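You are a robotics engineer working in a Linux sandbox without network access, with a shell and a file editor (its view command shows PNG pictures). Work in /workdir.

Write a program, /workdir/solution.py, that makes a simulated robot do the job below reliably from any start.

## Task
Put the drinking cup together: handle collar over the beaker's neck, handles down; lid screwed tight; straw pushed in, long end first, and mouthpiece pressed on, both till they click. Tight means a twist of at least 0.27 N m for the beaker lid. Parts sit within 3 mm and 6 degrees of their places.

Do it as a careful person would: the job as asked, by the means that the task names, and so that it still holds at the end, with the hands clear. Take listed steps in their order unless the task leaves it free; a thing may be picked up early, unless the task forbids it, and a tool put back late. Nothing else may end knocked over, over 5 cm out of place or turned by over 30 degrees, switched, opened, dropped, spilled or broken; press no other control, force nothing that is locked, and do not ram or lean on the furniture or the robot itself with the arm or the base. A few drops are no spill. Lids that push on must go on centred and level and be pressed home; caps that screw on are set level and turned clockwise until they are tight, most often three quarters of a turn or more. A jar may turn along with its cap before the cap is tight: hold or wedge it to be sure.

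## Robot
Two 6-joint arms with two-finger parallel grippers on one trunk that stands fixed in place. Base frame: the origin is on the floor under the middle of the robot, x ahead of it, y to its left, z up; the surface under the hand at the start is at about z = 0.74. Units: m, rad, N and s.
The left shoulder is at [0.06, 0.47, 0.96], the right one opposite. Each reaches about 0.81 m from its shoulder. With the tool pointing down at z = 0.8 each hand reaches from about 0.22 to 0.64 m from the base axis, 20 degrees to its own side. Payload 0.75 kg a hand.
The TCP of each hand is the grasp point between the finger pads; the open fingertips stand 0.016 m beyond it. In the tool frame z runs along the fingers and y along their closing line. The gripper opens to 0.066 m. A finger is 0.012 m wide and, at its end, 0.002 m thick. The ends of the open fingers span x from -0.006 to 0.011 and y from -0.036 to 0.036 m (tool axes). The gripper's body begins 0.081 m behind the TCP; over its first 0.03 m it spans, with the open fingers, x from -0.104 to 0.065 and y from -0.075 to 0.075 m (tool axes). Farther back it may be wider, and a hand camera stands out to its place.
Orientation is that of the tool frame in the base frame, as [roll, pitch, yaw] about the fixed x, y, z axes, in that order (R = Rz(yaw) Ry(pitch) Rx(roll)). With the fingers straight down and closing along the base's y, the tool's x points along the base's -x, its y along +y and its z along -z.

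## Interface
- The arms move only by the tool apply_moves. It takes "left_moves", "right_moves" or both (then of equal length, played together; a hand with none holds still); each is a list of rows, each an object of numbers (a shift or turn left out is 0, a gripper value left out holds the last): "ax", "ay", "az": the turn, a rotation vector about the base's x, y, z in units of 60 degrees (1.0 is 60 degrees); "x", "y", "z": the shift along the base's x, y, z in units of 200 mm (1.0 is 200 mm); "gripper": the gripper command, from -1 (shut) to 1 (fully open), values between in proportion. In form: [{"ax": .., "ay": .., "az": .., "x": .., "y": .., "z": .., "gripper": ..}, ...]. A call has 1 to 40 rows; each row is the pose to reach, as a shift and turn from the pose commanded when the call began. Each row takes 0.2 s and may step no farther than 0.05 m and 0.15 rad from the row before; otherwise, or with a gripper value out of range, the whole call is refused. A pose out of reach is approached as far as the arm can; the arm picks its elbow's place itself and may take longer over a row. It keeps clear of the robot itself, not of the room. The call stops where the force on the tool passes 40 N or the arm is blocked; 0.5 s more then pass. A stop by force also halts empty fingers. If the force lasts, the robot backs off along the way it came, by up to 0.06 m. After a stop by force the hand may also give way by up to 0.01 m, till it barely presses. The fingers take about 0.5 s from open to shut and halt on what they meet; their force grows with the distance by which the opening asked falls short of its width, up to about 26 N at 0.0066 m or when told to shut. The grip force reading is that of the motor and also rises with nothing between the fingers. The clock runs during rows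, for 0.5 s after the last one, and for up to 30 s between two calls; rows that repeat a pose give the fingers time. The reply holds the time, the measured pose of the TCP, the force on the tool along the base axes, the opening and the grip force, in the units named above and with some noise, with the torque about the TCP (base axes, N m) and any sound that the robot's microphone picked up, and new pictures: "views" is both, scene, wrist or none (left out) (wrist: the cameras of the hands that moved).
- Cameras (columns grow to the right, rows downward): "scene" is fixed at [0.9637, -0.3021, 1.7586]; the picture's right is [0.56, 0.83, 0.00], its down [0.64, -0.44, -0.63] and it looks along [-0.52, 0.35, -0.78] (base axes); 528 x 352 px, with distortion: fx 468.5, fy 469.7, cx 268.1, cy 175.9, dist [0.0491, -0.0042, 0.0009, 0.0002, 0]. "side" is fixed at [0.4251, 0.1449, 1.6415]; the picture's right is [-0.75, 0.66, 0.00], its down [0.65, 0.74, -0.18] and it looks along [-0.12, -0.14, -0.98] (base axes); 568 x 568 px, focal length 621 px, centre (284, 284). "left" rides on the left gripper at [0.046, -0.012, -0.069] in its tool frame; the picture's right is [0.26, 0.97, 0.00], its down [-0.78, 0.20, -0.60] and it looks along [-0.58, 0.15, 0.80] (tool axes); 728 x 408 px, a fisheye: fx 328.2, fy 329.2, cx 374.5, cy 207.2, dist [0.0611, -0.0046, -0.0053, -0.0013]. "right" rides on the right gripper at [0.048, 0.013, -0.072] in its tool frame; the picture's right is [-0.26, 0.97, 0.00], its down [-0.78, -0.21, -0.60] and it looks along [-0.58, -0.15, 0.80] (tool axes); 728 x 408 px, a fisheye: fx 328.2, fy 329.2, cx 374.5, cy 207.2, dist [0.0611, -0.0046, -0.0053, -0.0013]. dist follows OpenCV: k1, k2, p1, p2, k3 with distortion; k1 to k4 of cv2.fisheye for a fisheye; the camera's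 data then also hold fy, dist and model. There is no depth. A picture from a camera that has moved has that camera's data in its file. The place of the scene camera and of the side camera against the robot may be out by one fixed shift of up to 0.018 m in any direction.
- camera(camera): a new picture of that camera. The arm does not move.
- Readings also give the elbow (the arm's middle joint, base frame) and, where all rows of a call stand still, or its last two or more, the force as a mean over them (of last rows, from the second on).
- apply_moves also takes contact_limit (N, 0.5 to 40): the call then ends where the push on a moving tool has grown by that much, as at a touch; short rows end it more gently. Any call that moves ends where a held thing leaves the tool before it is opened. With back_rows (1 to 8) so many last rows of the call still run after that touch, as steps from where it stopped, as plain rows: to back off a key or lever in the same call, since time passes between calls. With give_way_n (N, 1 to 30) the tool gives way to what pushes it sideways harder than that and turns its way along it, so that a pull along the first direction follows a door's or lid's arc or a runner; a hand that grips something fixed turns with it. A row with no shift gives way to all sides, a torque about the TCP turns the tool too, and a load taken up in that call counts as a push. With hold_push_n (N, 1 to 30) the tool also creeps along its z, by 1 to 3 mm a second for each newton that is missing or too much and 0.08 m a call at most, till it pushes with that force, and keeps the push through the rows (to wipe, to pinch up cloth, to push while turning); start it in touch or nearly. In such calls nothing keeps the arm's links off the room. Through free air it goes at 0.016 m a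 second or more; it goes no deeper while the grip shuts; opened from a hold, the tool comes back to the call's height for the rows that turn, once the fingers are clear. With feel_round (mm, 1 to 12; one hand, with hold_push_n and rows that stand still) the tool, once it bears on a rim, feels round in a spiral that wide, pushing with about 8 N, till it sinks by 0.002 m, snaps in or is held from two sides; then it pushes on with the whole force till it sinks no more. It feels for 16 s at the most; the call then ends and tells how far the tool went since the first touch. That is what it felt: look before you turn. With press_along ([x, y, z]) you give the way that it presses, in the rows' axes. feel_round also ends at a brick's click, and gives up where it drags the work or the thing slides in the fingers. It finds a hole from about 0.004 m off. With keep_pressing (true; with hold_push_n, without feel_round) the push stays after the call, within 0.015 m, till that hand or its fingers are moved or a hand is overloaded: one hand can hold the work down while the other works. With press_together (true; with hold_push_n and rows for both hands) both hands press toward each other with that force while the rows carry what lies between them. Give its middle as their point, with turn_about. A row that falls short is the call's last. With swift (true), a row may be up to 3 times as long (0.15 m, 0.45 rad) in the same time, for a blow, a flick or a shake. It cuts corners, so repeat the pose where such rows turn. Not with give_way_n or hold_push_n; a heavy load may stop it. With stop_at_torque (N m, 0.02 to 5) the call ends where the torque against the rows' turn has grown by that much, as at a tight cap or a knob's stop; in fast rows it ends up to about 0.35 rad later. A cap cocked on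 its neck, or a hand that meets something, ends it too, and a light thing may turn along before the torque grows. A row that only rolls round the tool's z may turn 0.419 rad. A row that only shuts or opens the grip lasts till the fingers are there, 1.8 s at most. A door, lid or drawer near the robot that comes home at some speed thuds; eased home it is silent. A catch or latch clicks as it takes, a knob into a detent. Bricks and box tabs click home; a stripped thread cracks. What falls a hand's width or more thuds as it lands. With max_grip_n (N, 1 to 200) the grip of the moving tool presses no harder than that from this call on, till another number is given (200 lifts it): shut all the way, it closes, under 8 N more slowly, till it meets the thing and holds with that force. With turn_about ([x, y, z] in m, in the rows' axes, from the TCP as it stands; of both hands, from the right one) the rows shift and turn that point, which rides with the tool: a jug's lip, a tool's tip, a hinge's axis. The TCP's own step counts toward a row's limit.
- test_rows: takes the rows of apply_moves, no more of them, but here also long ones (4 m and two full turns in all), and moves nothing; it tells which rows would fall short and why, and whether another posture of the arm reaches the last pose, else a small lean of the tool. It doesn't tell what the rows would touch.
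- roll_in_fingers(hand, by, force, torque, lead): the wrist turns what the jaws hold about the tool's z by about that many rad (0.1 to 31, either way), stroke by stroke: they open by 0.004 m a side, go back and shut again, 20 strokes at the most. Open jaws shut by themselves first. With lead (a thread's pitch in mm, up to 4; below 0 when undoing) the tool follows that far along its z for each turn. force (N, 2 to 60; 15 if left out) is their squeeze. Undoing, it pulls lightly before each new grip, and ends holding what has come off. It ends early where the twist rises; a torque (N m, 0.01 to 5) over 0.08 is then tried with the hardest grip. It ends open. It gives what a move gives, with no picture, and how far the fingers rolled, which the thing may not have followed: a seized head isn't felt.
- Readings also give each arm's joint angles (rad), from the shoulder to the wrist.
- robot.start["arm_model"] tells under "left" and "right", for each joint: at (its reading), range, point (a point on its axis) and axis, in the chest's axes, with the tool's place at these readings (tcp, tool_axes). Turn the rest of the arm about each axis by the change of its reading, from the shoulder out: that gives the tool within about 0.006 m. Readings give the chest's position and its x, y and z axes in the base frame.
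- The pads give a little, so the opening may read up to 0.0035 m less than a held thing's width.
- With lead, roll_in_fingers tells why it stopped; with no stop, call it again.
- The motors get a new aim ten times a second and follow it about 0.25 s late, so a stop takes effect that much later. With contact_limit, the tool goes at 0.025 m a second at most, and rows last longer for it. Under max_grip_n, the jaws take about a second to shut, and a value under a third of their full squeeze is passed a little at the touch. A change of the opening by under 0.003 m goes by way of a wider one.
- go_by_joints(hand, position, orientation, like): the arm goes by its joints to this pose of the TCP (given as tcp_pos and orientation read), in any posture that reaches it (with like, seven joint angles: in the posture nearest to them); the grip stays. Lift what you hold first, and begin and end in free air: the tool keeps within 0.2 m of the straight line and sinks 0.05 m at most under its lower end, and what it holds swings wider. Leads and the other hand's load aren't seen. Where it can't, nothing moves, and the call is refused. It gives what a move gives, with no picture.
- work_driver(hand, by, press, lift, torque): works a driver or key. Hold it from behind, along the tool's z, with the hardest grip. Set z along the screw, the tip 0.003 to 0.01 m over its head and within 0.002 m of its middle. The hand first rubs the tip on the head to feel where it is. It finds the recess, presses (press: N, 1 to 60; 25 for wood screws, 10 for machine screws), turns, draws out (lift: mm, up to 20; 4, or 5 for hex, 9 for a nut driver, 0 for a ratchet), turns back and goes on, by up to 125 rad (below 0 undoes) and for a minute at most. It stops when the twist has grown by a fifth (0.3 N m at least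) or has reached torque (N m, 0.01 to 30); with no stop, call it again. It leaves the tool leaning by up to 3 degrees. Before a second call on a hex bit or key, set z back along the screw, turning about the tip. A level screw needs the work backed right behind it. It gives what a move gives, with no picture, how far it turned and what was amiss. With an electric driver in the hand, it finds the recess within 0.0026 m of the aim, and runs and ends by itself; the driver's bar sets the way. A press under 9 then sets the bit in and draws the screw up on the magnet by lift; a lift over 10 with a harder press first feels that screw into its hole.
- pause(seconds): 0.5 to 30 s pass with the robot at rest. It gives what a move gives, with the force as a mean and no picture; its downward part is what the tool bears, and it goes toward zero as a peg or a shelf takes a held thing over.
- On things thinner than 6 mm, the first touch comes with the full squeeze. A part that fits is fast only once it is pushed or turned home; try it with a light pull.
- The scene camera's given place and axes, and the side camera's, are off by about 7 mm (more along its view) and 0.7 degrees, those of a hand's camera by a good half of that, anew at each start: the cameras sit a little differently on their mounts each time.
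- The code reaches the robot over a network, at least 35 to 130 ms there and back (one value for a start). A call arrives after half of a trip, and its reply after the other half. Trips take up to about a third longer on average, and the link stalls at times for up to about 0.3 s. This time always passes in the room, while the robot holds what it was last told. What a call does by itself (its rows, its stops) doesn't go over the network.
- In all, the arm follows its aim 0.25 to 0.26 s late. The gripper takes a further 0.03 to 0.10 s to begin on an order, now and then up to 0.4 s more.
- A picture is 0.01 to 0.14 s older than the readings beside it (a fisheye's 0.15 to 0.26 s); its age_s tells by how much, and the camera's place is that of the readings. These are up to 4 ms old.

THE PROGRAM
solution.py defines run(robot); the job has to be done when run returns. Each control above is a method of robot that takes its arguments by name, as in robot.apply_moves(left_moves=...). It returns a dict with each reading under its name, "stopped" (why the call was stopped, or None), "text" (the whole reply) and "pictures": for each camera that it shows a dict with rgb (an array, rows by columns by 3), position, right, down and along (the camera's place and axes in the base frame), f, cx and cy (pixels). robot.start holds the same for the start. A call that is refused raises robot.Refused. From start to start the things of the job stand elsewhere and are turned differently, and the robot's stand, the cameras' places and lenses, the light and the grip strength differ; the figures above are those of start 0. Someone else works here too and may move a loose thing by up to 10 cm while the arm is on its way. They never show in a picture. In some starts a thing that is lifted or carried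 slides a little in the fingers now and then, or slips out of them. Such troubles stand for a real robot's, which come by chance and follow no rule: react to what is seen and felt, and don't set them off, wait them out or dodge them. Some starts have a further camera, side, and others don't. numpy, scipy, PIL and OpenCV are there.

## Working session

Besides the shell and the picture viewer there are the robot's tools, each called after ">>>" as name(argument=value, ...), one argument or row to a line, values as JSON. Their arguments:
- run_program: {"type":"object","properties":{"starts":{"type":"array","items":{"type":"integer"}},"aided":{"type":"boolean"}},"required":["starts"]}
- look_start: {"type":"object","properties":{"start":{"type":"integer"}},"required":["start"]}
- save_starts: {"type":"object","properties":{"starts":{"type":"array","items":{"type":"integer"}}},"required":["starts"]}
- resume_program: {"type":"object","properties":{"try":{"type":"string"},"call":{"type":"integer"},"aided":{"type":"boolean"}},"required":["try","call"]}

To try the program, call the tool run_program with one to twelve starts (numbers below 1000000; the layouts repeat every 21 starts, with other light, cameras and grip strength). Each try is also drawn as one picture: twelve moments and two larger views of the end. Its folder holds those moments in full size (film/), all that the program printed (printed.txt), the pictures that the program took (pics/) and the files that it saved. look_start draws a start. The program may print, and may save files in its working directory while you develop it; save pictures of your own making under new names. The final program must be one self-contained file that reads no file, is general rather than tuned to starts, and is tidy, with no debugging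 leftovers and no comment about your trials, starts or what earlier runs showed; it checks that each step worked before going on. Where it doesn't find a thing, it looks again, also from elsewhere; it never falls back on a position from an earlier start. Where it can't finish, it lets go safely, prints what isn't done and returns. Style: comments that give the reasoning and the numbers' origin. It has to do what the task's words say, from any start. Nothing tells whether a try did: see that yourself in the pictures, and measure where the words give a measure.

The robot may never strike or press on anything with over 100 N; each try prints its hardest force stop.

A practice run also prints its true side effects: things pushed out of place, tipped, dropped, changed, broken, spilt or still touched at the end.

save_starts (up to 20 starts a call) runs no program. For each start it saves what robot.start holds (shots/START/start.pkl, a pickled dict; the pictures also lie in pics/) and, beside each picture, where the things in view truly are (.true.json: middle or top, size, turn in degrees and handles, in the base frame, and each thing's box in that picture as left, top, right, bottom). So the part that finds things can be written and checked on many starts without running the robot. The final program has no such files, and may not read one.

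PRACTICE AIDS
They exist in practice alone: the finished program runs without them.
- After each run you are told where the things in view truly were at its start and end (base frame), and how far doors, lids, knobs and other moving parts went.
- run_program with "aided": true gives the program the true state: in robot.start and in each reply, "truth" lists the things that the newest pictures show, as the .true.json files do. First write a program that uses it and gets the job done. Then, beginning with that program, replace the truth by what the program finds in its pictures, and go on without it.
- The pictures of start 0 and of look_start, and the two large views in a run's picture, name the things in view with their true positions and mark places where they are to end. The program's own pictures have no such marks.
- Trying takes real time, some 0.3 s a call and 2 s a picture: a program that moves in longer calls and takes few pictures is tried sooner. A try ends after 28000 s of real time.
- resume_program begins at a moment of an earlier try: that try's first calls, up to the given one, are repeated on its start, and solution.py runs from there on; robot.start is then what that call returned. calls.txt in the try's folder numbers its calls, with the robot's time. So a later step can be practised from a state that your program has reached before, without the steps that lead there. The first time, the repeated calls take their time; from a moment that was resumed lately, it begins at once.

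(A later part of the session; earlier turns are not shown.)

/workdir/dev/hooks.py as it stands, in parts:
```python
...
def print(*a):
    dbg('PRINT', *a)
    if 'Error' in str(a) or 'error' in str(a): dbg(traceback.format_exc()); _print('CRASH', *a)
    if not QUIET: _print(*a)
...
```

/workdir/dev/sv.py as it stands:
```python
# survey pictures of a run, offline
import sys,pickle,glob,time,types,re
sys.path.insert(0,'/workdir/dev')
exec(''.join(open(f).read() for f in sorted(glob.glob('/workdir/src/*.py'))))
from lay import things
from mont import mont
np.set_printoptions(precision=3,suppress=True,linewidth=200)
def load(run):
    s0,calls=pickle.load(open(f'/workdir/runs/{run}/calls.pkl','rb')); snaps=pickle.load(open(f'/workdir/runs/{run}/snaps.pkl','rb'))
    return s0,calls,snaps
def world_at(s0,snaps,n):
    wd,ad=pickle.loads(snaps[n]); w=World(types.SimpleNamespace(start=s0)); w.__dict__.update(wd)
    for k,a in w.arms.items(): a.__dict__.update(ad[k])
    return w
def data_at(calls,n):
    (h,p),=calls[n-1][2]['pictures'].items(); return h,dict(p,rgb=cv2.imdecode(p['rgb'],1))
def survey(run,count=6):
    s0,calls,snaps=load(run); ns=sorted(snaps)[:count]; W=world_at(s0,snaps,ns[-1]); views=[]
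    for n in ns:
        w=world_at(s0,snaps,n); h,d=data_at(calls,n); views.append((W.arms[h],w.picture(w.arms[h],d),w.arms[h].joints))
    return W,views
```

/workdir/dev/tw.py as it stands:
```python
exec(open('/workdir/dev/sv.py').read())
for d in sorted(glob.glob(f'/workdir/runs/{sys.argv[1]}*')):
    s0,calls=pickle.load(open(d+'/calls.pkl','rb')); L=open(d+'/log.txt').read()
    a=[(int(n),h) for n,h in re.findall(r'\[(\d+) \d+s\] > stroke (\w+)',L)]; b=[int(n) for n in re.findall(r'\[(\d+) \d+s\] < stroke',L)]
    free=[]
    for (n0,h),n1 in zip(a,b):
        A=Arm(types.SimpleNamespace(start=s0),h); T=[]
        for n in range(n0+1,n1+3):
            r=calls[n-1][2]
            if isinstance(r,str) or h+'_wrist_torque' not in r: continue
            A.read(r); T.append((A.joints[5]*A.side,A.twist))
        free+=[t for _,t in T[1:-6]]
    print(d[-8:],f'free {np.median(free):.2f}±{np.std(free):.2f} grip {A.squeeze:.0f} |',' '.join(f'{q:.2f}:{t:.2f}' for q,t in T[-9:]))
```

```bash
cd /workdir && for r in 023 024; do awk '{if($4=="apply_moves"){if(!n)s=$1;n++}else{if(n>=8)printf "%d-%d ",s,s+n-1;n=0}}END{print ""}' runs/${r}_start2119/calls.txt; done; grep stroke runs/024_start2119/log.txt; OMP_NUM_THREADS=1 python3 dev/tw.py 024; ls runs/023_start2119/pics | grep png | sed -n '28,62p' | tr '\n' ' '; cat runs/023_start2119/pics/$(ls runs/023_start2119/pics | grep json | sed -n 50p) | tr -d ' \n' | cut -c1-400
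```

```text
117-139 154-177 
105-127 142-162 
[105 128s] > stroke right
[124 149s] < stroke False 0.07
[143 183s] > stroke right
[162 203s] < stroke True 0.40
tart2112 free 0.08±0.02 grip 27 | -0.61:0.06 -0.31:0.06 -0.01:0.08 0.29:0.09 0.59:0.04 0.90:0.05 1.20:0.03 1.44:0.48 1.46:0.45
tart2119 free 0.07±0.02 grip 30 | 0.30:0.10 0.60:0.09 0.90:0.08 1.20:0.10 1.47:0.33 1.53:0.47 1.54:0.33 1.58:0.60 1.60:0.40
068_right.png 072_left.png 074_left.png 081_left.png 086_left.png 091_left.png 092_right.png 094_left.png 095_right.png 104_left.png 105_right.png 112_left.png 113_right.png 115_left.png 116_right.png 122_left.png 123_right.png 132_right.png 134_right.png 138_right.png 165_left.png 166_right.png 175_right.png 177_right.png 181_right.png 208_left.png 209_right.png 216_left.png 217_right.png 223_right.png 225_right.png 228_right.png 235_left.png 236_right.png 240_left.png {"position":[0.4122,-0.001,0.9668],"right":[0.271,-0.9624,0.0168],"down":[-0.7497,-0.2,0.6308],"along":[-0.6037,-0.1836,-0.7758],"f":328.2,"cx":374.5,"cy":207.2,"fy":329.2,"dist":[0.0611,-0.0046,-0.0053,-0.0013],"model":"fisheye","age_s":0.213}
```

```bash
cd /workdir && sed -n 175,212p runs/023_start2119/calls.txt | awk '{printf "%s:%s%s ",$1,$2,substr($4,1,1)}'; echo; python3 - <<'E'
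import json,glob,numpy as np,cv2
for f in sorted(glob.glob('/workdir/runs/023_start2119/pics/*right.json')):
    n=int(f.split('/')[-1][:3])
    if 135<n<250: d=json.load(open(f)); print(n,round(np.degrees(np.arctan2(d['right'][1],d['right'][0]))),end=' | ')
cv2.imwrite('/tmp/m.png',np.hstack([cv2.imread(f'/workdir/runs/023_start2119/pics/{n}_left.png')[70:300,255:495] for n in (165,208,216,235)]))
E
```

```text
175:224.4a 176:225.3a 177:226.2a 178:226.3c 179:226.3c 180:235.4a 181:239.5a 182:240.3a 183:241.7a 184:243.6a 185:243.7c 186:243.7c 187:250.7a 188:252.1a 189:256.1a 190:257.5a 191:257.5c 192:259.1a 193:259.1c 194:260.4a 195:261.9a 196:262.0c 197:263.2a 198:264.3a 199:265.5a 200:266.6a 201:267.6a 202:267.6c 203:267.7c 204:270.4a 205:272.1a 206:274.1a 207:274.1c 208:274.2c 209:279.9a 210:281.1a 211:281.1c 212:282.7a 
138 -73 | 166 -22 | 175 -74 | 177 -74 | 181 -74 | 209 16 | 217 -73 | 223 -73 | 225 -74 | 228 -73 | 236 -86 | 241 -87 | 245 -124 | 247 -128 | 
```

View /tmp/m.png

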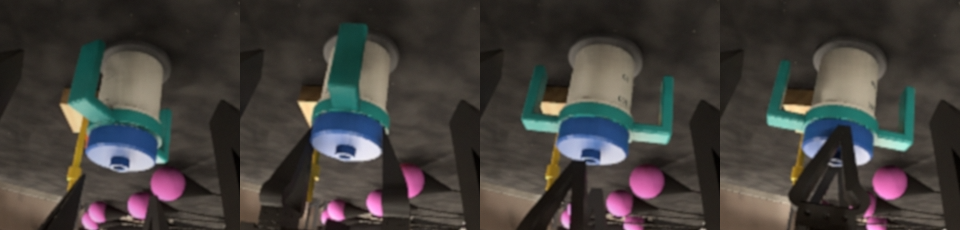

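```bash
cd /workdir && cat src/*.py > solution.py && python3 dev/lint.py; wc -l src/*.py; diff -r src dev/src_023 && echo same; ls runs | tail -20
```

```text
blank runs 0 lines 2044
   106 src/10_geom.py
   108 src/20_shapes.py
   438 src/30_vision.py
    68 src/35_fingers.py
   246 src/40_arm.py
   250 src/50_world.py
    73 src/55_clutter.py
   225 src/60_plan.py
   260 src/65_hands.py
   270 src/70_job.py
  2044 total
same
022_start120
022_start121
022_start122
022_start123
022_start124
022_start125
023_start2102
023_start2106
023_start2108
023_start2109
023_start2111
023_start2112
023_start2113
023_start2114
023_start2117
023_start2118
023_start2119
023_start2120
024_start2112
024_start2119
```

```bash
cd /workdir && cat src/70_job.py
```

```text
# ---------------------------------------------------------------------------------------------
# The job
# ---------------------------------------------------------------------------------------------

TIGHT = 0.37  # N m beyond the wrist's friction: the 0.27 asked for, and three times the reading's noise.
MOST_STEPS, MOST_SETBACKS = 60, 16  # With nothing amiss, the job takes about 15 steps.


class Job(Hands):
    def __init__(self, robot):
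        super().__init__(robot)
        self.fast = set()  # Parts that were seen to seat (the collar), felt to be tight or heard to click.
        self.twists = {arm: [0.1] for arm in self.arms}  # Read while the lid still ran freely.

    def on_cup(self, name, slack):
        """Whether a part is centred and level on the cup, at most `slack` over its seat."""
        if self.world.parents.get(name) != "beaker" or name in self.world.missing:
            return False
        pose = self.world.poses[name]
        middle = carry(pose, 100 * MM * EZ if name == "straw" else MOUTH[name])
        # A seat, a catch or a tight thread places a part more exactly than the pictures can measure it.
        doubt = 2.5 if name in self.fast else 1
        return (norm(middle[:2]) < doubt * 2.8 * MM and lean(pose) < doubt * 5 * DEG
                and -7 * MM < pose[2, 3] - SEAT[name] < doubt * slack)

    def done(self, name):
        if name == "collar":  # It was checked before the lid went on, and can't get past that.
            return self.on_cup(name, 2.5 * MM) or self.world.parents.get("lid") == "beaker"
        return name in self.fast and self.on_cup(name, 2.5 * MM)

    def undone(self):
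        return [name for name in SEAT if not self.done(name)]

    def in_hand(self):
        return [name for arm in self.arms for name in self.world.riders(arm.name)]

    def advance(self):
        """Does the next thing that the state of the parts calls for."""
        world, name = self.world, self.undone()[0]
        blind = [arm for arm in self.arms if arm.mount is None]
        source = world.parents.get(name, "holder" if name in IN_HOLDER else None)
        held = self.in_hand()
        needed = held if "beaker" in held else held + ["beaker", source, name]
        lost = [thing for thing in needed if thing in world.missing]
        if blind:
            self.calibrate(blind[0])
        elif not self.surveyed:
            self.survey()
        elif lost:
            self.find(lost[0])
        elif held:
            self.handle(held[0], to_cup=held[0] == name and (name != "lid" or self.well_placed()))
        elif world.parents.get("lid") != "beaker" and not self.well_placed():
            self.handle("beaker", to_cup=False)
        elif name == "lid" and not self.well_placed(2 * AWKWARD):  # The lid has to come off for the beaker to be moved.
            self.handle("lid", to_cup=False)
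        elif name != "collar" and self.on_cup(name, ENTRY[name] - SEAT[name] - 2 * MM):
            self.screw() if name == "lid" else self.press_again(name)
        else:
            self.handle(name, to_cup=True)
        if not self.undone():
            self.inspect()

    def well_placed(self, most_strain=1):
        """Whether the beaker stands where a hand can turn the lid from straight above, with room for the handles."""
        place = self.world.place("beaker")
        cramp = max(65 * MM - elbow_room(obstacles(self.world, "beaker", *SEAT), place), 0) / (10 * MM)
        strain = min(screwing_strain(arm, place) for arm in self.arms)
        return max(cramp, strain) < most_strain and lean(self.world.pose("beaker")) < 10 * DEG

    def handle(self, name, to_cup):
        """Takes a thing up, or if it is in a hand, brings it where it is to go."""
        planner = self.planner(name)
        plan = planner.to_cup() if to_cup else planner.to_table()
        if planner.held is None and plan.cost == np.inf:
            if 40 * MM < norm((middle_of(name, self.world.pose(name)) - self.world.place("beaker"))[:2]) < 0.12:
                self.handle("beaker", to_cup=False)  # It has fallen so near that the cup is in the hand's way.
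                return
            self.world.missing.add(name)  # Its pose may be misjudged.
            raise Setback(f"no hand can take the {name} as it lies")
        if planner.held is None:
            self.fast.discard(name)
            self.take(name, plan)
        elif plan.cost == np.inf:
            self.put_aside(name)
        elif plan.fitting:
            self.fit(name, plan.arm, plan.goal)
        else:
            self.set_down(name, plan.goal)

    def over_cup(self, name, height):
        """The tool's pose that has the part upright on the cup's axis, its underside at `height`."""
        part, cup = self.world.pose(name), self.world.pose("beaker")
        goal = make_pose(carry(cup, height * EZ), turn_onto(part[:3, 2], EZ) @ part[:3, :3])
        # The straw and the mouthpiece go into what is there, even if that is a little off the axis.
        below = {"straw": "lid", "mouthpiece": "straw"}.get(name, "beaker")
        goal[:2, 3] = carry(self.world.pose(below), HEIGHT[below] * EZ)[:2]
        return goal @ inverse(self.world.poses[name])

    def look_at_cup(self, name):
        before = self.world.place("beaker")
        self.look_holding(name, *self.arms)
        if "beaker" in self.world.missing or norm(self.world.place("beaker") - before) > 20 * MM:
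            raise Setback("the cup isn't where it was")

    def fit(self, name, arm, goal):
        """Lines a part up over the cup, with the other hand watching from the side, and lowers it."""
        world = self.world
        seat = goal @ inverse(world.poses[name])
        above = shifted(seat, (ENTRY[name] - SEAT[name] + 20 * MM) * EZ)
        # With the long straw, the hand's own camera sees the cup only from a little short of it.
        short = shifted(above, 60 * MM * unit(above[:3, 0] * [1, 1, 0])) if name == "straw" else above
        self.travel(arm, short if arm.strain(short) < arm.strain(above) + 1 else above)
        self.watch(self.other(arm), carry(goal, MOUTH[name] + (ENTRY[name] - SEAT[name]) * EZ), [seat, above, short])
        self.look_at_cup(name)
        arm.move(self.over_cup(name, ENTRY[name] + 18 * MM))
        arm.heard = ""
        for _ in range(6):  # The joints stick and slip by about as much as the parts have play.
            if self.enter(name, arm):
                break
            arm.move(self.over_cup(name, ENTRY[name] + 10 * MM), 5 * MM)
        else:
            self.put_aside(name)  # To be looked at and taken afresh.
            raise Setback(f"the {name} won't go on")
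        # The lid comes to rest on its thread, up to 5 mm over its seat.
        arm.move(self.over_cup(name, SEAT[name] + (3 * MM if name == "lid" else 0)), 4 * MM)
        if name in IN_HOLDER:
            self.press(name, arm)
        self.leave(name, arm, world.pose(name))

    def enter(self, name, arm):
        """Tries to start a part on its way; the arm's softness keeps a miss down to a few newtons."""
        world = self.world
        for look in range(4):
            self.look_at_cup(name)
            tool, mouth = self.over_cup(name, ENTRY[name] + 6 * MM), carry(world.poses[name], MOUTH[name])
            miss = carry(tool, mouth) - carry(arm.pose(), mouth)
            if look and norm(miss[:2]) < 0.6 * MM and lean(world.pose(name)) < 1.5 * DEG:
                break
            arm.settle(tool, mouth)
        depth = 7 * MM if name in ("lid", "mouthpiece") else 11 * MM
        arm.move(self.over_cup(name, ENTRY[name] - depth), 2.5 * MM)
        world.loosen(name, 2)
        world.loosen("beaker", 2)
        self.look_at_cup(name)
        mouth = carry(world.pose(name), MOUTH[name]) - MOUTH[name] - world.place("beaker")
        # Standing on the rim, a part seems up to 2 mm deep; the wide collar, tipping, twice that.
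        inside = ENTRY[name] - mouth[2] > (5.5 if name == "collar" else 3.5) * MM
        return inside and norm(mouth[:2]) < 3 * MM and lean(world.pose(name)) < 6 * DEG

    def press(self, name, arm):
        """Presses harder step by step until the part clicks."""
        for aim in [arm.pressing(force) for force in (3, 6, 9, 12, 15, 18)]:
            if not ("snap" in arm.heard or "click" in arm.heard):
                arm.play([(arm.aim + aim) / 2, aim])
        if "snap" in arm.heard or "click" in arm.heard:
            self.fast.add(name)
        arm.play([arm.slack()])

    def press_again(self, name):
        """For a part that has found its place but hasn't clicked."""
        plan = self.planner(name).to_cup()
        if plan.cost == np.inf or not plan.fitting:
            raise Setback(f"no hand can press the {name} home")
        self.grip(name, plan.arm, plan.grasp, plan.start)
        plan.arm.heard = ""
        self.press(name, plan.arm)
        self.leave(name, plan.arm, self.world.pose(name))
        if self.on_cup(name, 1 * MM):  # It was home already, and its click went unheard.
            self.fast.add(name)

    def leave(self, name, arm, pose):
        """Lets go of a part on the cup and looks where it has come to rest."""
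        lever = 100 * MM * EZ if name == "straw" else MOUTH[name]
        self.world.put(name, pose, "beaker", spread(2 * MM, 2 * DEG, lever=lever))
        self.world.loosen("beaker", 3)
        self.let_go(arm)
        self.world.look(*self.arms)
        if name == "collar" and self.on_cup(name, 2.5 * MM):
            self.fast.add(name)

    def screw(self):
        """One stroke on the lid, of up to five sixths of a turn."""
        world = self.world
        arm = min(self.arms, key=lambda arm: screwing_strain(arm, world.place("lid")))
        joints = arm.joints_for(arm.down(world.place("lid") + SCREWING.tool[:3, 3]))
        if joints is None:
            raise Setback("no hand can turn the lid")
        joints[5] = -2.7 * arm.side  # The wrist, wound back.
        tool = arm.pose_at(joints)
        self.travel(arm, shifted(tool, LIFT * EZ))
        self.watch(self.other(arm), world.place("lid"), all_round(tool, 12) + [arm.pose()])
        self.grip("lid", arm, SCREWING, tool @ inverse(SCREWING.tool))
        if self.stroke(arm):
            world.loosen("lid", 15)
            world.loosen("beaker", 3)
            world.look(*self.arms)
            # A lid that jams askew gives a twist too, but stays high: then it is backed off again.
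            if self.on_cup("lid", 2.5 * MM):
                self.fast.add("lid")
            else:
                arm.play([arm.slack(), np.r_[arm.slack()[:5], joints[5]]])
        self.leave("lid", arm, world.pose("lid"))

    def stroke(self, arm):
        """Turns the wrist clockwise till it reads TIGHT or is at its end.

        Pressing the cup on the table holds it: its foot grips with 0.03 N m for each newton. The
        twist read is what passes through the thread, so a cup that turns along can't fake it."""
        light, hard = arm.pressing(17), arm.pressing(28)
        arm.play(np.linspace(arm.aim, light, 4)[1:])
        roll, twist, stiff_steps = light[5], 0, 0
        while roll * arm.side < 2.55:
            stiff = twist > 0.12
            stiff_steps += stiff
            roll += (0.07 if stiff else 0.3) * arm.side
            # Two short steps take a held cup from snug to tight; if they don't, it slips.
            arm.play([np.r_[(hard if stiff_steps > 2 else light)[:5], roll]])
            if not stiff:
                self.twists[arm].append(arm.twist)
            twist = arm.twist - min(np.median(self.twists[arm]), 0.2)
            if twist > TIGHT:
                arm.play([arm.aim] * 2)  # At rest the friction lets go, and the twist itself is left.
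                if arm.twist > TIGHT - 0.03:
                    return True
        return False

    def recover(self):
        """After a setback: stops pressing, notes what has dropped and lifts the hands clear."""
        self.world.note_drops()
        for arm in self.arms:
            self.attempt(arm.swing)
            if not self.world.riders(arm.name) and arm.squeeze > 3:
                arm.jaws(min(arm.gap + 24 * MM, OPEN))
            if arm.pose()[2, 3] < TABLE + 0.16:
                arm.lift(30 * MM)

    def inspect(self):
        """Looks at the whole cup from both sides, with the hands off it."""
        top = self.world.place("beaker") + 0.1 * EZ
        for arm in sorted(self.arms, key=lambda arm: norm(arm.pose()[:3, 3] - top)):
            self.watch(arm, top, [self.other(arm).pose()])
        for name in SEAT:
            self.world.loosen(name, 5)
        self.world.look(*self.arms)

    def attempt(self, step, *arguments):
        """Runs a step and tells whether it went through."""
        try:
            step(*arguments)
        except Exception as setback:  # Whatever goes wrong, the hands must still get to let go safely.
            print(f"{type(setback).__name__}: {setback}")
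            return False
        return True


def run(robot):
    job, setbacks = Job(robot), 0
    for _ in range(MOST_STEPS):
        if not job.undone() or setbacks == MOST_SETBACKS:
            break
        if not job.attempt(job.advance):
            setbacks += 1
            job.attempt(job.recover)
    for name in job.in_hand():
        job.attempt(job.put_aside, name)
    for arm in job.arms:
        job.attempt(job.park, arm)
    for name in job.undone():
        print(f"Not done: the {name} isn't fitted.")
```

```bash
cd /workdir && cat src/60_plan.py src/65_hands.py
```

```text
# ---------------------------------------------------------------------------------------------
# Choosing grasps
# ---------------------------------------------------------------------------------------------

@functools.lru_cache
def hand_boxes(gap, stroke=0.0):
    """The hand as boxes (tool axes, mm), with the room that its fingers need to close from `gap` by `stroke`."""
    sections = np.array(FINGER_SECTIONS[::-1])
    cuts = np.array([np.interp([-66, -42, -22, -8, 4, 15.3], sections[:, 0], column) for column in sections.T]).T
    apart = np.array([gap - stroke, gap]) / MM / 2
    return np.array(list(HAND_BOXES) + [(back[1:3], np.sort(side * ([front[3], back[4]] + apart)), (back[0], front[0]))
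                                        for back, front in zip(cuts, cuts[1:]) for side in (1, -1)])


def clearance(pose, gap, points, stroke=0.0):
    """The least distance from a hand at `pose` to these points."""
    low, high = hand_boxes(gap, stroke).T[..., None].astype(np.float32) * MM
    local = np.ascontiguousarray(carry(inverse(pose), points).T, np.float32)[:, None]
    outside = np.maximum(abs(local - (low + high) / 2) - (high - low) / 2, 0)
    return np.sqrt((outside * outside).sum(0).min(initial=1))


BODY_POINTS = np.vstack([lattice(*limits) for limits in HAND_BOXES])
HAND_POINTS = np.vstack([lattice(*limits) for limits in hand_boxes(OPEN)])


class Grasp:
    """A way to hold a thing: `tool` is the tool's pose in the thing's axes.

    The pads close across `width` at `point`, which lies at `pad` in the tool's axes (all mm).
    The fingers lean by `pitch` toward `yaw` (degrees); with no `roll` about them, they close level.
    A grasp that is not `final` serves to bring the thing nearer or turn it over, but not to fit it."""

    def __init__(self, point, pad, width, yaw, pitch, roll=0, final=True):
        rotation = turn(yaw * DEG * EZ) @ turn((np.pi - pitch * DEG) * EY) @ turn(roll * DEG * EZ)
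        self.tool = make_pose((point - rotation @ pad) * MM, rotation)
        self.width = width * MM
        self.opening = min(self.width + 20 * MM, OPEN)
        self.final = final and abs(pitch) <= 90
        # To fit a part, it is best held from above, and so that it lies on the camera's side.
        self.cost = abs(yaw) / 180 + abs(pitch) / 90 if self.final else np.inf

    def way_out(self, tool):
        """The direction in which the open fingers come off the thing: upward past it, or else straight back."""
        return unit(EZ - tool[2, 1] * tool[:3, 1]) if self.final else -tool[:3, 2]

    def room(self, tool, points):
        """How far these points stay from the hand till its pads are 2 mm off the thing."""
        return clearance(tool, self.opening, points, self.opening - self.width - 4 * MM)


ANY_PITCH = range(-165, 181, 15)
GRASPS = {
    "beaker": [Grasp((0, 0, 93), (2, 0, 10), 53, 0, pitch) for pitch in range(0, 61, 15)],
    "collar": [
        # The ring is wider than the jaws open, so the collar is held across a handle ...
        *[Grasp((-49, 0, 56), (2, 0, 6), 22, yaw, pitch) for yaw in (0, 180) for pitch in range(-45, 46, 15)],
        *[Grasp((-61, 0, height), (2, 0, 7), 22, yaw, pitch, final=False)
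          for height in (15, 50) for yaw in (0, 180) for pitch in ANY_PITCH],
        # ... also over its corners, since at full reach the hand can't choose its heading ...
        *[Grasp((-61, 0, 41), (2, 0, 6), 22, yaw, pitch, final=False) for yaw in (-20, 20) for pitch in (45, 52, 60)],
        # ... or with one finger in the ring and one behind a handle, or over the corners of the ring's wall.
        *[Grasp((-45.7, 0, 56), (2, 0, 8), 41, yaw, pitch, final=False) for yaw in (90, -90) for pitch in ANY_PITCH],
        *[Grasp(turn(yaw * DEG * EZ) @ (-30.7, 0, 55.5), (2.5, 0, 7), 13, yaw, pitch, roll, final=False)
          for yaw in (50, 70, 90, 110, 130) for pitch in (50, 60, 120, 130) for roll in (90, -90)]],
    "lid": [Grasp((0, 0, 11 if abs(pitch) < 90 else 8), (1, 0, 8), 61.8, 0, pitch) for pitch in ANY_PITCH],
    "straw": [*[Grasp((0, 0, 119), (2.5, 0, 8), 8, 0, pitch) for pitch in range(-90, 91, 10)],
              *[Grasp((0, 0, height), (2.5, 0, 10), 8, 0, pitch, final=False)
                for height in (30, 70) for pitch in ANY_PITCH]],
    "mouthpiece": [*[Grasp((0, 0, 10), (2.5, 0, 10), 14.8, 0, pitch) for pitch in range(-140, 141, 10)],
                   Grasp((0, 0, 14.5), (2.5, 0, 10), 29, 0, 90, 90, final=False)],
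}
# Leave out those in which the hand would meet the thing elsewhere than at the pads.
GRASPS = {name: [grasp for grasp in grasps if grasp.room(grasp.tool, POINTS[name]) > 0.5 * MM]
          for name, grasps in GRASPS.items()}
BY_THE_LID = [Grasp((0, 0, 96), (1, 0, 8), 61.8, 0, pitch) for pitch in (0, 15, 30)]  # For the closed cup.
# For screwing, the lid's axis is the wrist's, and the fingertips stay 6 mm clear of the collar.
SCREWING = Grasp((0, 0, 13), (0, 0, 8.5), 61.8, 0, 0)
LIFT = 45 * MM  # Takes the fingers off any part, and the straw out of the holder.
AWKWARD = 6  # A plan that costs more has a joint near its end or under a centimetre of room.
# The front and top of the robot's base plate, with the margin at which test_rows refuses a pose.
BASE_PLATE = thinned(np.vstack([lattice((170, 170), (-500, 500), (740, 840)),
                                lattice((100, 170), (-500, 500), (840, 840))]))

Plan = namedtuple("Plan", "cost arm grasp start goal fitting")


def points_of(world, names):
    return np.vstack([np.empty((0, 3))] + [carry(world.pose(name), CLOUDS[name]) for name in names])


def obstacles(world, *but):
    """Points on all that stands about, except the named things."""
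    carried = [part for arm in world.arms for name in world.riders(arm) for part in [name] + world.riders(name)]
    standing = [name for name in world.poses if name not in (*but, *carried, *world.missing)]
    return np.vstack([BASE_PLATE, world.clutter, points_of(world, standing)])


def tool_for(pose, grasp):
    """The tool's pose on a thing, raised a little if a fingertip would dig into the table."""
    tool = pose @ grasp.tool
    tips = carry(tool, np.array([[-2.3, 0, 15.3], [7.9, 0, 15.3]]) * MM)[:, 2] - abs(tool[2, 1]) * grasp.opening / 2
    return shifted(tool, max(TABLE + 1 * MM - tips.min(), 0) * EZ)


def easiest(arm, grasp, poses, rise, others, support):
    """Of these poses of a thing, the one in which the arm best holds it and lifts it by `rise`.

    The hand is to keep well away from the points `others`, and just clear of those of the `support`."""
    now, options = arm.read_pose[:3, :3], []
    for pose in poses:
        upward = pose[2, :3] @ grasp.tool[:3, :3]
        slant = max(abs(upward[1]) - abs(grasp.tool[2, 1]), 0)
        if slant < 0.6 and upward[2] < 0.1:  # Jaws roughly as level as meant, fingers not pointing up.
            tool = tool_for(pose, grasp)
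            # What has failed before is likely to fail again.
            failures = sum(abs(tool - other).max() < 0.3 and norm((tool - other)[:3, 3]) < 15 * MM
                           for other in arm.failed_grasps)
            strain = max(arm.strain(tool), arm.strain(shifted(tool, rise * EZ)))
            askew = 8 * slant + 2 * abs(upward[1]) + 1.5 * (1 + upward[2])
            turning = 0.1 * (3 - (now * tool[:3, :3]).sum())
            options.append((strain + askew + turning + 2 * failures, pose, tool))
    best = np.inf, None
    for strain, pose, tool in sorted(options, key=lambda option: option[0]):
        if strain >= best[0]:
            break
        before = shifted(tool, LIFT * grasp.way_out(tool))
        room = carry(tool, BODY_POINTS)[:, 2].min() - TABLE
        if room > 3 * MM and arm.strain(before) < np.inf and grasp.room(shifted(tool, 4 * MM * EZ), support) > 3 * MM:
            room = min(room, *[grasp.room(there, others) for there in (before, tool, shifted(tool, rise * EZ))])
            cost = strain + max(2.5 - room / (10 * MM), 0) ** 2
            if room > 3 * MM and cost < best[0]:
                best = cost, pose
    return best


def screwing_strain(arm, place):
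    return arm.strain(arm.down([place[0], place[1], TABLE + ENTRY["lid"] + 10 * MM + LIFT]))


def elbow_room(points, place):
    """How far from `place` the table is free. Tall things count as nearer, since the hand reaches
    out over its load."""
    return (norm(points[:, :2] - place[:2]) - 55 * MM * (points[:, 2] > TABLE + 0.14)).min()


def free_spots(world, name):
    """Three places on the table, well apart, that have room for a thing and suit both arms."""
    arms, points = world.arms.values(), obstacles(world, name, *world.riders(name))

    def cost(spot):
        farther_reach = max(norm(spot - arm.shoulder[:2]) for arm in arms)
        return (min(screwing_strain(arm, spot) for arm in arms) + 10 * max(farther_reach - 0.57, 0)
                + 2 * norm(spot - world.place(name)[:2]) + (max(0.13 - elbow_room(points, spot), 0) / 0.03) ** 2)

    spots = []
    for spot in sorted(np.mgrid[0.28:0.47:0.02, -0.2:0.21:0.02].reshape(2, -1).T, key=cost):
        if all(norm(spot - other) > 0.09 for other in spots):
            spots.append(spot)
    return spots[:3]


class Planner:
    """Plans the next move of one thing. Costs are arrays with an entry for each (arm, grasp)."""

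    def __init__(self, world, name, held=None):
        self.world, self.name = world, name
        grasps = BY_THE_LID if "lid" in world.riders(name) else GRASPS[name]
        self.holds = list(itertools.product(world.arms.values(), grasps))
        self.cup = [part for part in ["beaker"] + world.riders("beaker") if part != name]
        self.held = held
        if held:  # Then that is the only way to begin.
            self.taking, self.starts = np.r_[np.full(len(self.holds), np.inf), 0], None
            self.holds.append(held)
        else:
            own = KDTree(points_of(world, [name]))
            support = [thing for group in (self.cup, {"holder"} - world.missing) for thing in group
                       if name != "beaker" and own.query(points_of(world, group))[0].min() < 12 * MM]
            self.taking, self.starts = self.rate(look_alikes(name, world.pose(name)), support)

    def others(self, support):
        return obstacles(self.world, self.name, *self.world.riders(self.name), *support)

    def rate(self, poses, support=(), rise=LIFT):
        others = self.others(support)
        others = others[norm(others - poses[0][:3, 3]) < 0.3] if poses else others
        support = points_of(self.world, support)
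        costs, poses = zip(*[easiest(arm, grasp, poses, rise, others, support) for arm, grasp in self.holds])
        return np.array(costs), poses

    def roomy(self, poses, support=()):
        tree = KDTree(self.others(support))
        return [pose for pose in poses if tree.query(carry(pose, CLOUDS[self.name]))[0].min() > 12 * MM]

    def cheapest(self, costs, goals, fitting=False):
        i = (self.taking + costs).argmin()
        return Plan(self.taking[i] + costs[i], *self.holds[i], self.starts and self.starts[i], goals[i], fitting)

    def to_cup(self):
        """Straight to the seat, or if that is awkward, to a stopover from which it is easier."""
        seats = self.roomy(all_round(shifted(self.world.pose("beaker"), SEAT[self.name] * EZ)), self.cup)
        seating, goals = self.rate(seats, self.cup, max(ENTRY[self.name] - SEAT[self.name] + 20 * MM, LIFT))
        seating = seating + [grasp.cost for _, grasp in self.holds]
        direct = self.cheapest(seating, goals, fitting=True)
        if direct.cost < (2 * AWKWARD if self.held else AWKWARD):
            return direct
        return min(direct, self.to_table(seating), key=lambda option: option.cost)

    def to_table(self, seating=0):
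        """To a free spot, in the pose from which the thing is best taken on to its seat."""
        stops = []
        for rest in zip(*[all_rests(self.name, spot, 30) for spot in free_spots(self.world, self.name)]):
            stops += [(rank + lean(stop), *self.rate(self.roomy(look_alikes(self.name, stop))))
                      for rank, turns in enumerate(rest) for stop in turns]
            fees, costs, goals = zip(*stops)
            costs, ahead = np.array(costs), seating
            for _ in range(3):  # Turning a thing right over takes several stopovers.
                onward = (costs + ahead).min(1) + fees
                ahead = np.minimum(seating, (costs + onward[:, None]).min(0) + AWKWARD)
            best = min(map(self.cheapest, costs + onward[:, None], goals), key=lambda option: option.cost)
            if best.cost < 1.5 * AWKWARD:
                break
        return best


# ---------------------------------------------------------------------------------------------
# Moving about, looking and handling
# ---------------------------------------------------------------------------------------------

# Places (x, distance to the hand's own side) that, looked at in turn, cover the work area.
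SURVEY = ((0.42, 0.05), (0.55, 0.0), (0.5, 0.28), (0.3, 0.2))


class Hands:
    """What both hands do whatever the part."""

    def __init__(self, robot):
        self.robot = robot
        self.world = World(robot)
        self.arms = list(self.world.arms.values())
        self.grasp = None  # Of the thing that is in a hand.
        self.surveyed = False

    def other(self, arm):
        return self.arms[1 - self.arms.index(arm)]

    def way(self, arm, target):
        """Poses that lead to the target over all that stands between. A load is carried no higher
        than it has to be, so that it falls little if it slips."""
        world, start, end = self.world, arm.pose(), arm.joints_for(target)
        if end is None:
            raise Setback(f"the {arm.name} hand can't reach that far")
        points = obstacles(world)
        tree = KDTree(points)
        carried = [part for name in world.riders(arm.name) for part in [name] + world.riders(name)]
        load = np.vstack([15 * MM * EZ, carry(inverse(start), points_of(world, carried))])

        def lowest(pose, floor):
            for height in np.arange(floor, max(floor + 0.1, TABLE + 0.4), 15 * MM):
                there = arm.at_height(pose, height)
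                near = points[norm(points - there[:3, 3]) < 0.28]
                # The arm strays by a centimetre on its way, and things are known to about another.
                if min(clearance(there, arm.gap, near), tree.query(carry(there, load))[0].min(),
                       carry(there, np.vstack([load, BODY_POINTS]))[:, 2].min() - TABLE) > 25 * MM:
                    return height
            raise Setback(f"the {arm.name} hand finds no clear way")

        count = int(max(norm((target - start)[:2, 3]) / (25 * MM), abs(end - arm.joints).max() / 0.2)) + 2
        poses = [arm.pose_at(joints) for joints in np.linspace(arm.joints, end, count)]
        floors = np.linspace(start[2, 3], target[2, 3], count)
        if carried:
            floors[:] = floors.min()
        needed = maximum_filter(list(map(lowest, poses, floors)), 3)
        heights = np.minimum(np.maximum.accumulate(needed), np.maximum.accumulate(needed[::-1])[::-1])
        return [arm.at_height(*pair) for pair in zip(poses, heights)] + [target]

    def travel(self, arm, target, may_ask=True):
        """Goes to a pose; the other hand makes way if it has to."""
        other = self.other(arm)
        other_hand = carry(other.pose(), HAND_POINTS)
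        way = self.way(arm, target)
        swept = way + [shifted(pose, -0.1 * EZ) for pose in way]  # Where its load hangs, or it goes next.
        if may_ask and min(clearance(pose, OPEN, other_hand) for pose in swept) < 35 * MM:
            self.park(other)
        arm.follow(way, 35 * MM)

    def park(self, arm):
        self.travel(arm, arm.down([0.3, -0.3 * arm.side, TABLE + 0.28], 10 * DEG), may_ask=False)

    def watch(self, arm, point, avoid=(), distance=0.2, tilt=30):
        """Aims a hand's camera at a point, if it can from about that distance and with that lean
        (degrees), and clear of the poses `avoid` that the other hand is going to take."""
        points = np.vstack([obstacles(self.world)] + [carry(pose, HAND_POINTS) for pose in avoid])
        views = []
        for farther, leaning, aside in itertools.product(np.arange(0, 0.22, 0.03), (-15, 0, 15, 30), (0, -25, 25)):
            pose = arm.down(point, leaning * DEG, bearing(point - arm.shoulder) + aside * DEG)
            pose = shifted(pose, point - carry(pose @ arm.mount, (distance + farther) * EZ))
            views.append((arm.strain(pose) + farther / 0.1 + abs(aside) / 100 + abs(leaning - tilt) / 40, pose))
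        for cost, pose in sorted(views, key=lambda view: view[0]):
            hand = carry(pose, HAND_POINTS)
            # The robot's trunk and base plate end at about x = 0.17.
            clear_of_robot = (hand[:, 0] > 0.19 - 0.5 * np.maximum(abs(hand[:, 1]) - 0.1, 0)).all()
            if (cost < 12 and clear_of_robot and hand[:, 2].min() > TABLE + 0.11
                    and clearance(pose, OPEN, points) > 40 * MM):
                self.travel(arm, pose, may_ask=not len(avoid))
                return True
        return False

    def view(self, arm, place, distance=0.32, tilt=0):
        """Looks down on a place on the table, and on what lies around it."""
        if self.watch(arm, np.array([place[0], place[1], TABLE + distance / 4]), distance=distance, tilt=tilt):
            return self.world.look(arm)[0][arm.name]
        return None

    def calibrate(self, arm):
        """Finds where the hand's camera truly sits, and the colour that grey has in its pictures."""
        first = self.robot.start["pictures"][arm.name]
        axes = Rotation.from_matrix(np.c_[first["right"], first["down"], first["along"]]).as_matrix()
        given = inverse(arm.read_pose) @ make_pose(first["position"], axes)
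        shots, gaps = [first], [arm.gap]
        for place in ([0.27, -0.12 * arm.side, TABLE + 0.29], [0.3, -0.25 * arm.side, TABLE + 0.29]):
            arm.swing(arm.down(place, 0, 0.3 * arm.side))
            for opening in (8 * MM, 35 * MM, OPEN):
                arm.jaws(opening)
                shots.append(self.robot.camera(camera=arm.name)["pictures"][arm.name])
                gaps.append(arm.gap)
            arm.grey = np.median(shots[-1]["rgb"][:200, 150:550].reshape(-1, 3), 0)  # Mostly table.
            arm.mount, share = find_mount([Picture(shot, None, given, arm.grey) for shot in shots], gaps)
            if share > 0.55:  # Otherwise the fingers stood out too little: try another background.
                break
        self.world.look(arm, data={arm.name: shots[-1]})

    def survey(self):
        """Looks over the table with both hands, for the parts and for what stands about."""
        views = [(self.view(arm, (x, -y * arm.side)), arm, arm.joints) for arm in self.arms for x, y in SURVEY[1:3]]
        views = [view for view in views if view[0]]
        for name in ("beaker", "collar", "lid"):  # Left unfound, a round part would pass for a vessel.
            if name in self.world.missing:
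                self.find(name)
        for picture, arm, joints in views:  # By now the arms' errors are known better.
            picture.carrier, = independent((arm.pose_at(joints), spread(0, 0), None))
        self.world.clutter = find_clutter(self.world, [view[0] for view in views])
        self.surveyed = True

    def hints(self, name):
        """Places where the fixed cameras show a patch of the thing's colour."""
        for camera in [camera for camera in ("side", "scene") if camera in self.robot.start["pictures"]]:
            data = self.robot.camera(camera=camera)["pictures"][camera]
            pose = make_pose(data["position"], np.c_[data["right"], data["down"], data["along"]])
            grey = np.median(data["rgb"].reshape(-1, 3), 0)
            yield from patches(Picture(data, *independent((pose, spread(0, 0), None)), np.eye(4), grey), name)[:2]

    def find(self, name):
        """Looks for a missing thing: where it last was, where the fixed cameras suggest, then all over."""
        holding = self.world.arms.get(self.world.parents.get(name))
        if holding:  # The jaws are on it, but how it lies in them isn't known.
            self.watch(self.other(holding), holding.pose()[:3, 3], [holding.pose()])
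            self.world.look(*self.arms)
            if name in self.world.missing and self.world.parents[name]:
                self.put_aside(name)
            return
        last = [middle_of(name, self.world.pose(name))] if name in self.world.poses else []
        everywhere = [(x, y * side) for x, y in SURVEY for side in (1, -1)]
        for place in itertools.chain(last, self.hints(name), everywhere):
            self.examine(name, place)
            if name not in self.world.missing:
                return
        raise Setback(f"the {name} is nowhere to be seen")

    def examine(self, name, place):
        """Looks for a thing near a place from up to three sides, as one picture can't tell how a fallen part lies."""
        world, pictures = self.world, []
        near, far = sorted(self.arms, key=lambda arm: arm.side * place[1] + len(world.riders(arm.name)))
        if world.riders(far.name) or far.side * place[1] > 0.2:
            far = near
        for arm, distance, tilt in ((near, 0.32, 0), (near, 0.22, 30), (far, 0.24, 15)):
            pictures += filter(None, [self.view(arm, place, distance, tilt)])
            if name not in world.missing:
                place = middle_of(name, world.pose(name))
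                if name not in SEAT:
                    return
        if len(pictures) > 1 and name != "holder":
            world.locate(name, pictures, place)

    def grip(self, name, arm, grasp, start):
        """Closes the jaws on a thing, looking again and again on the way, as it may be moved."""
        world = self.world
        planned = world.pose(name)
        facing = inverse(planned) @ start
        tool = tool_for(start, grasp)
        out = grasp.way_out(tool)
        arm.failed_grasps.append(tool)  # It counts as such until it has worked.

        def failure(message):
            world.missing.add(name)  # It is to be looked at afresh.
            return Setback(message)

        def target():
            world.look(arm)
            pose = world.pose(name)
            if (name not in world.seen or norm((pose - planned)[:3, 3]) > 25 * MM
                    or norm(difference(planned, pose)[3:]) > 15 * DEG):
                raise failure(f"the {name} isn't where it was")
            return tool_for(pose @ facing, grasp)

        self.travel(arm, shifted(tool, LIFT * out))
        if abs(arm.gap - grasp.opening) > 2 * MM:
            arm.jaws(grasp.opening)
        arm.move(shifted(target(), 25 * MM * out), 8 * MM)
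        tool = target()
        arm.settle(shifted(tool, 19 * MM * out), tolerance=min((grasp.opening - grasp.width) / 6, 1.5 * MM))
        if arm.move(tool, 5 * MM) > BLOCKED + 1 * MM:
            raise failure(f"the fingers didn't get round the {name}")
        arm.settle(target(), tolerance=1.2 * MM, tries=3)
        arm.jaws(0)
        # The pads give by up to 3.5 mm; a wider part next to the place aimed at will do as well.
        if not grasp.width - 4.5 * MM < arm.gap < grasp.width + 10 * MM:
            arm.jaws(grasp.opening)
            raise failure(f"the jaws missed the {name}")
        arm.failed_grasps.pop()
        self.grasp = grasp

    def take(self, name, chosen):
        world, arm = self.world, chosen.arm
        self.grip(name, arm, chosen.grasp, chosen.start)
        pads = 8 * MM * EZ - carry(inverse(arm.pose()), world.place(name))
        world.put(name, world.pose(name), arm.name, spread(1.5 * MM, 2.5 * DEG, lever=pads))
        arm.move(shifted(arm.pose(), (LIFT - 5 * MM) * EZ), 6 * MM)
        self.look_holding(name, arm)

    def look_holding(self, name, *arms):
        hand = self.world.parents[name]
        self.world.look(*arms)
        if name in self.world.missing or self.world.parents[name] != hand:
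            self.world.missing.add(name)
            raise Setback(f"the {name} isn't in the fingers as it was")

    def planner(self, name):
        arm = self.world.arms.get(self.world.parents[name])
        if arm is None:
            return Planner(self.world, name)
        grasp = copy.copy(self.grasp)
        grasp.tool = inverse(self.world.poses[name])
        return Planner(self.world, name, (arm, grasp))

    def let_go(self, arm):
        arm.play([arm.slack()])
        arm.jaws(max(self.grasp.opening, min(arm.gap + 15 * MM, OPEN)))
        out = self.grasp.way_out(arm.pose())
        if out[2] < 0.95:
            arm.move(shifted(arm.pose(), 25 * MM * out), 8 * MM)
        arm.lift(LIFT - 5 * MM)

    def lower(self, arm, depth):
        """Lowers a hand by `depth`, or only till its load stands on something."""
        start = arm.pose()
        for step in np.linspace(0, depth, max(int(depth / (8 * MM)), 0) + 2)[1:]:
            if arm.move(shifted(start, -step * EZ), 3 * MM) > BLOCKED:
                break

    def set_down(self, name, goal):
        """Puts what a hand holds on the table, about as `goal` has it."""
        world, arm = self.world, self.world.arms[self.world.parents[name]]
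        self.travel(arm, shifted(goal, 30 * MM * EZ) @ inverse(world.poses[name]))
        for height in (15 * MM, 8 * MM):
            self.look_holding(name, arm)
            arm.settle(shifted(goal, height * EZ) @ inverse(world.poses[name]), tolerance=3 * MM)
        self.lower(arm, 10 * MM)  # A little too deep, to be sure that it stands.
        world.put(name, goal, None, on_table(3 * MM, 3 * DEG))
        self.let_go(arm)
        world.look(arm)

    def put_aside(self, name):
        """Sets a thing down by touch, just as it is held: on a free spot if the hand gets there."""
        world, arm = self.world, self.world.arms[self.world.parents[name]]
        spots = [shifted(arm.pose(), np.r_[spot - arm.pose()[:2, 3], 0]) for spot in free_spots(world, name)]
        try:
            self.travel(arm, min(spots, key=arm.strain))
        except Setback:
            arm.swing()
        self.lower(arm, carry(arm.pose(), HAND_POINTS)[:, 2].min() - TABLE - 3 * MM)
        world.lose(name)
        self.let_go(arm)
```

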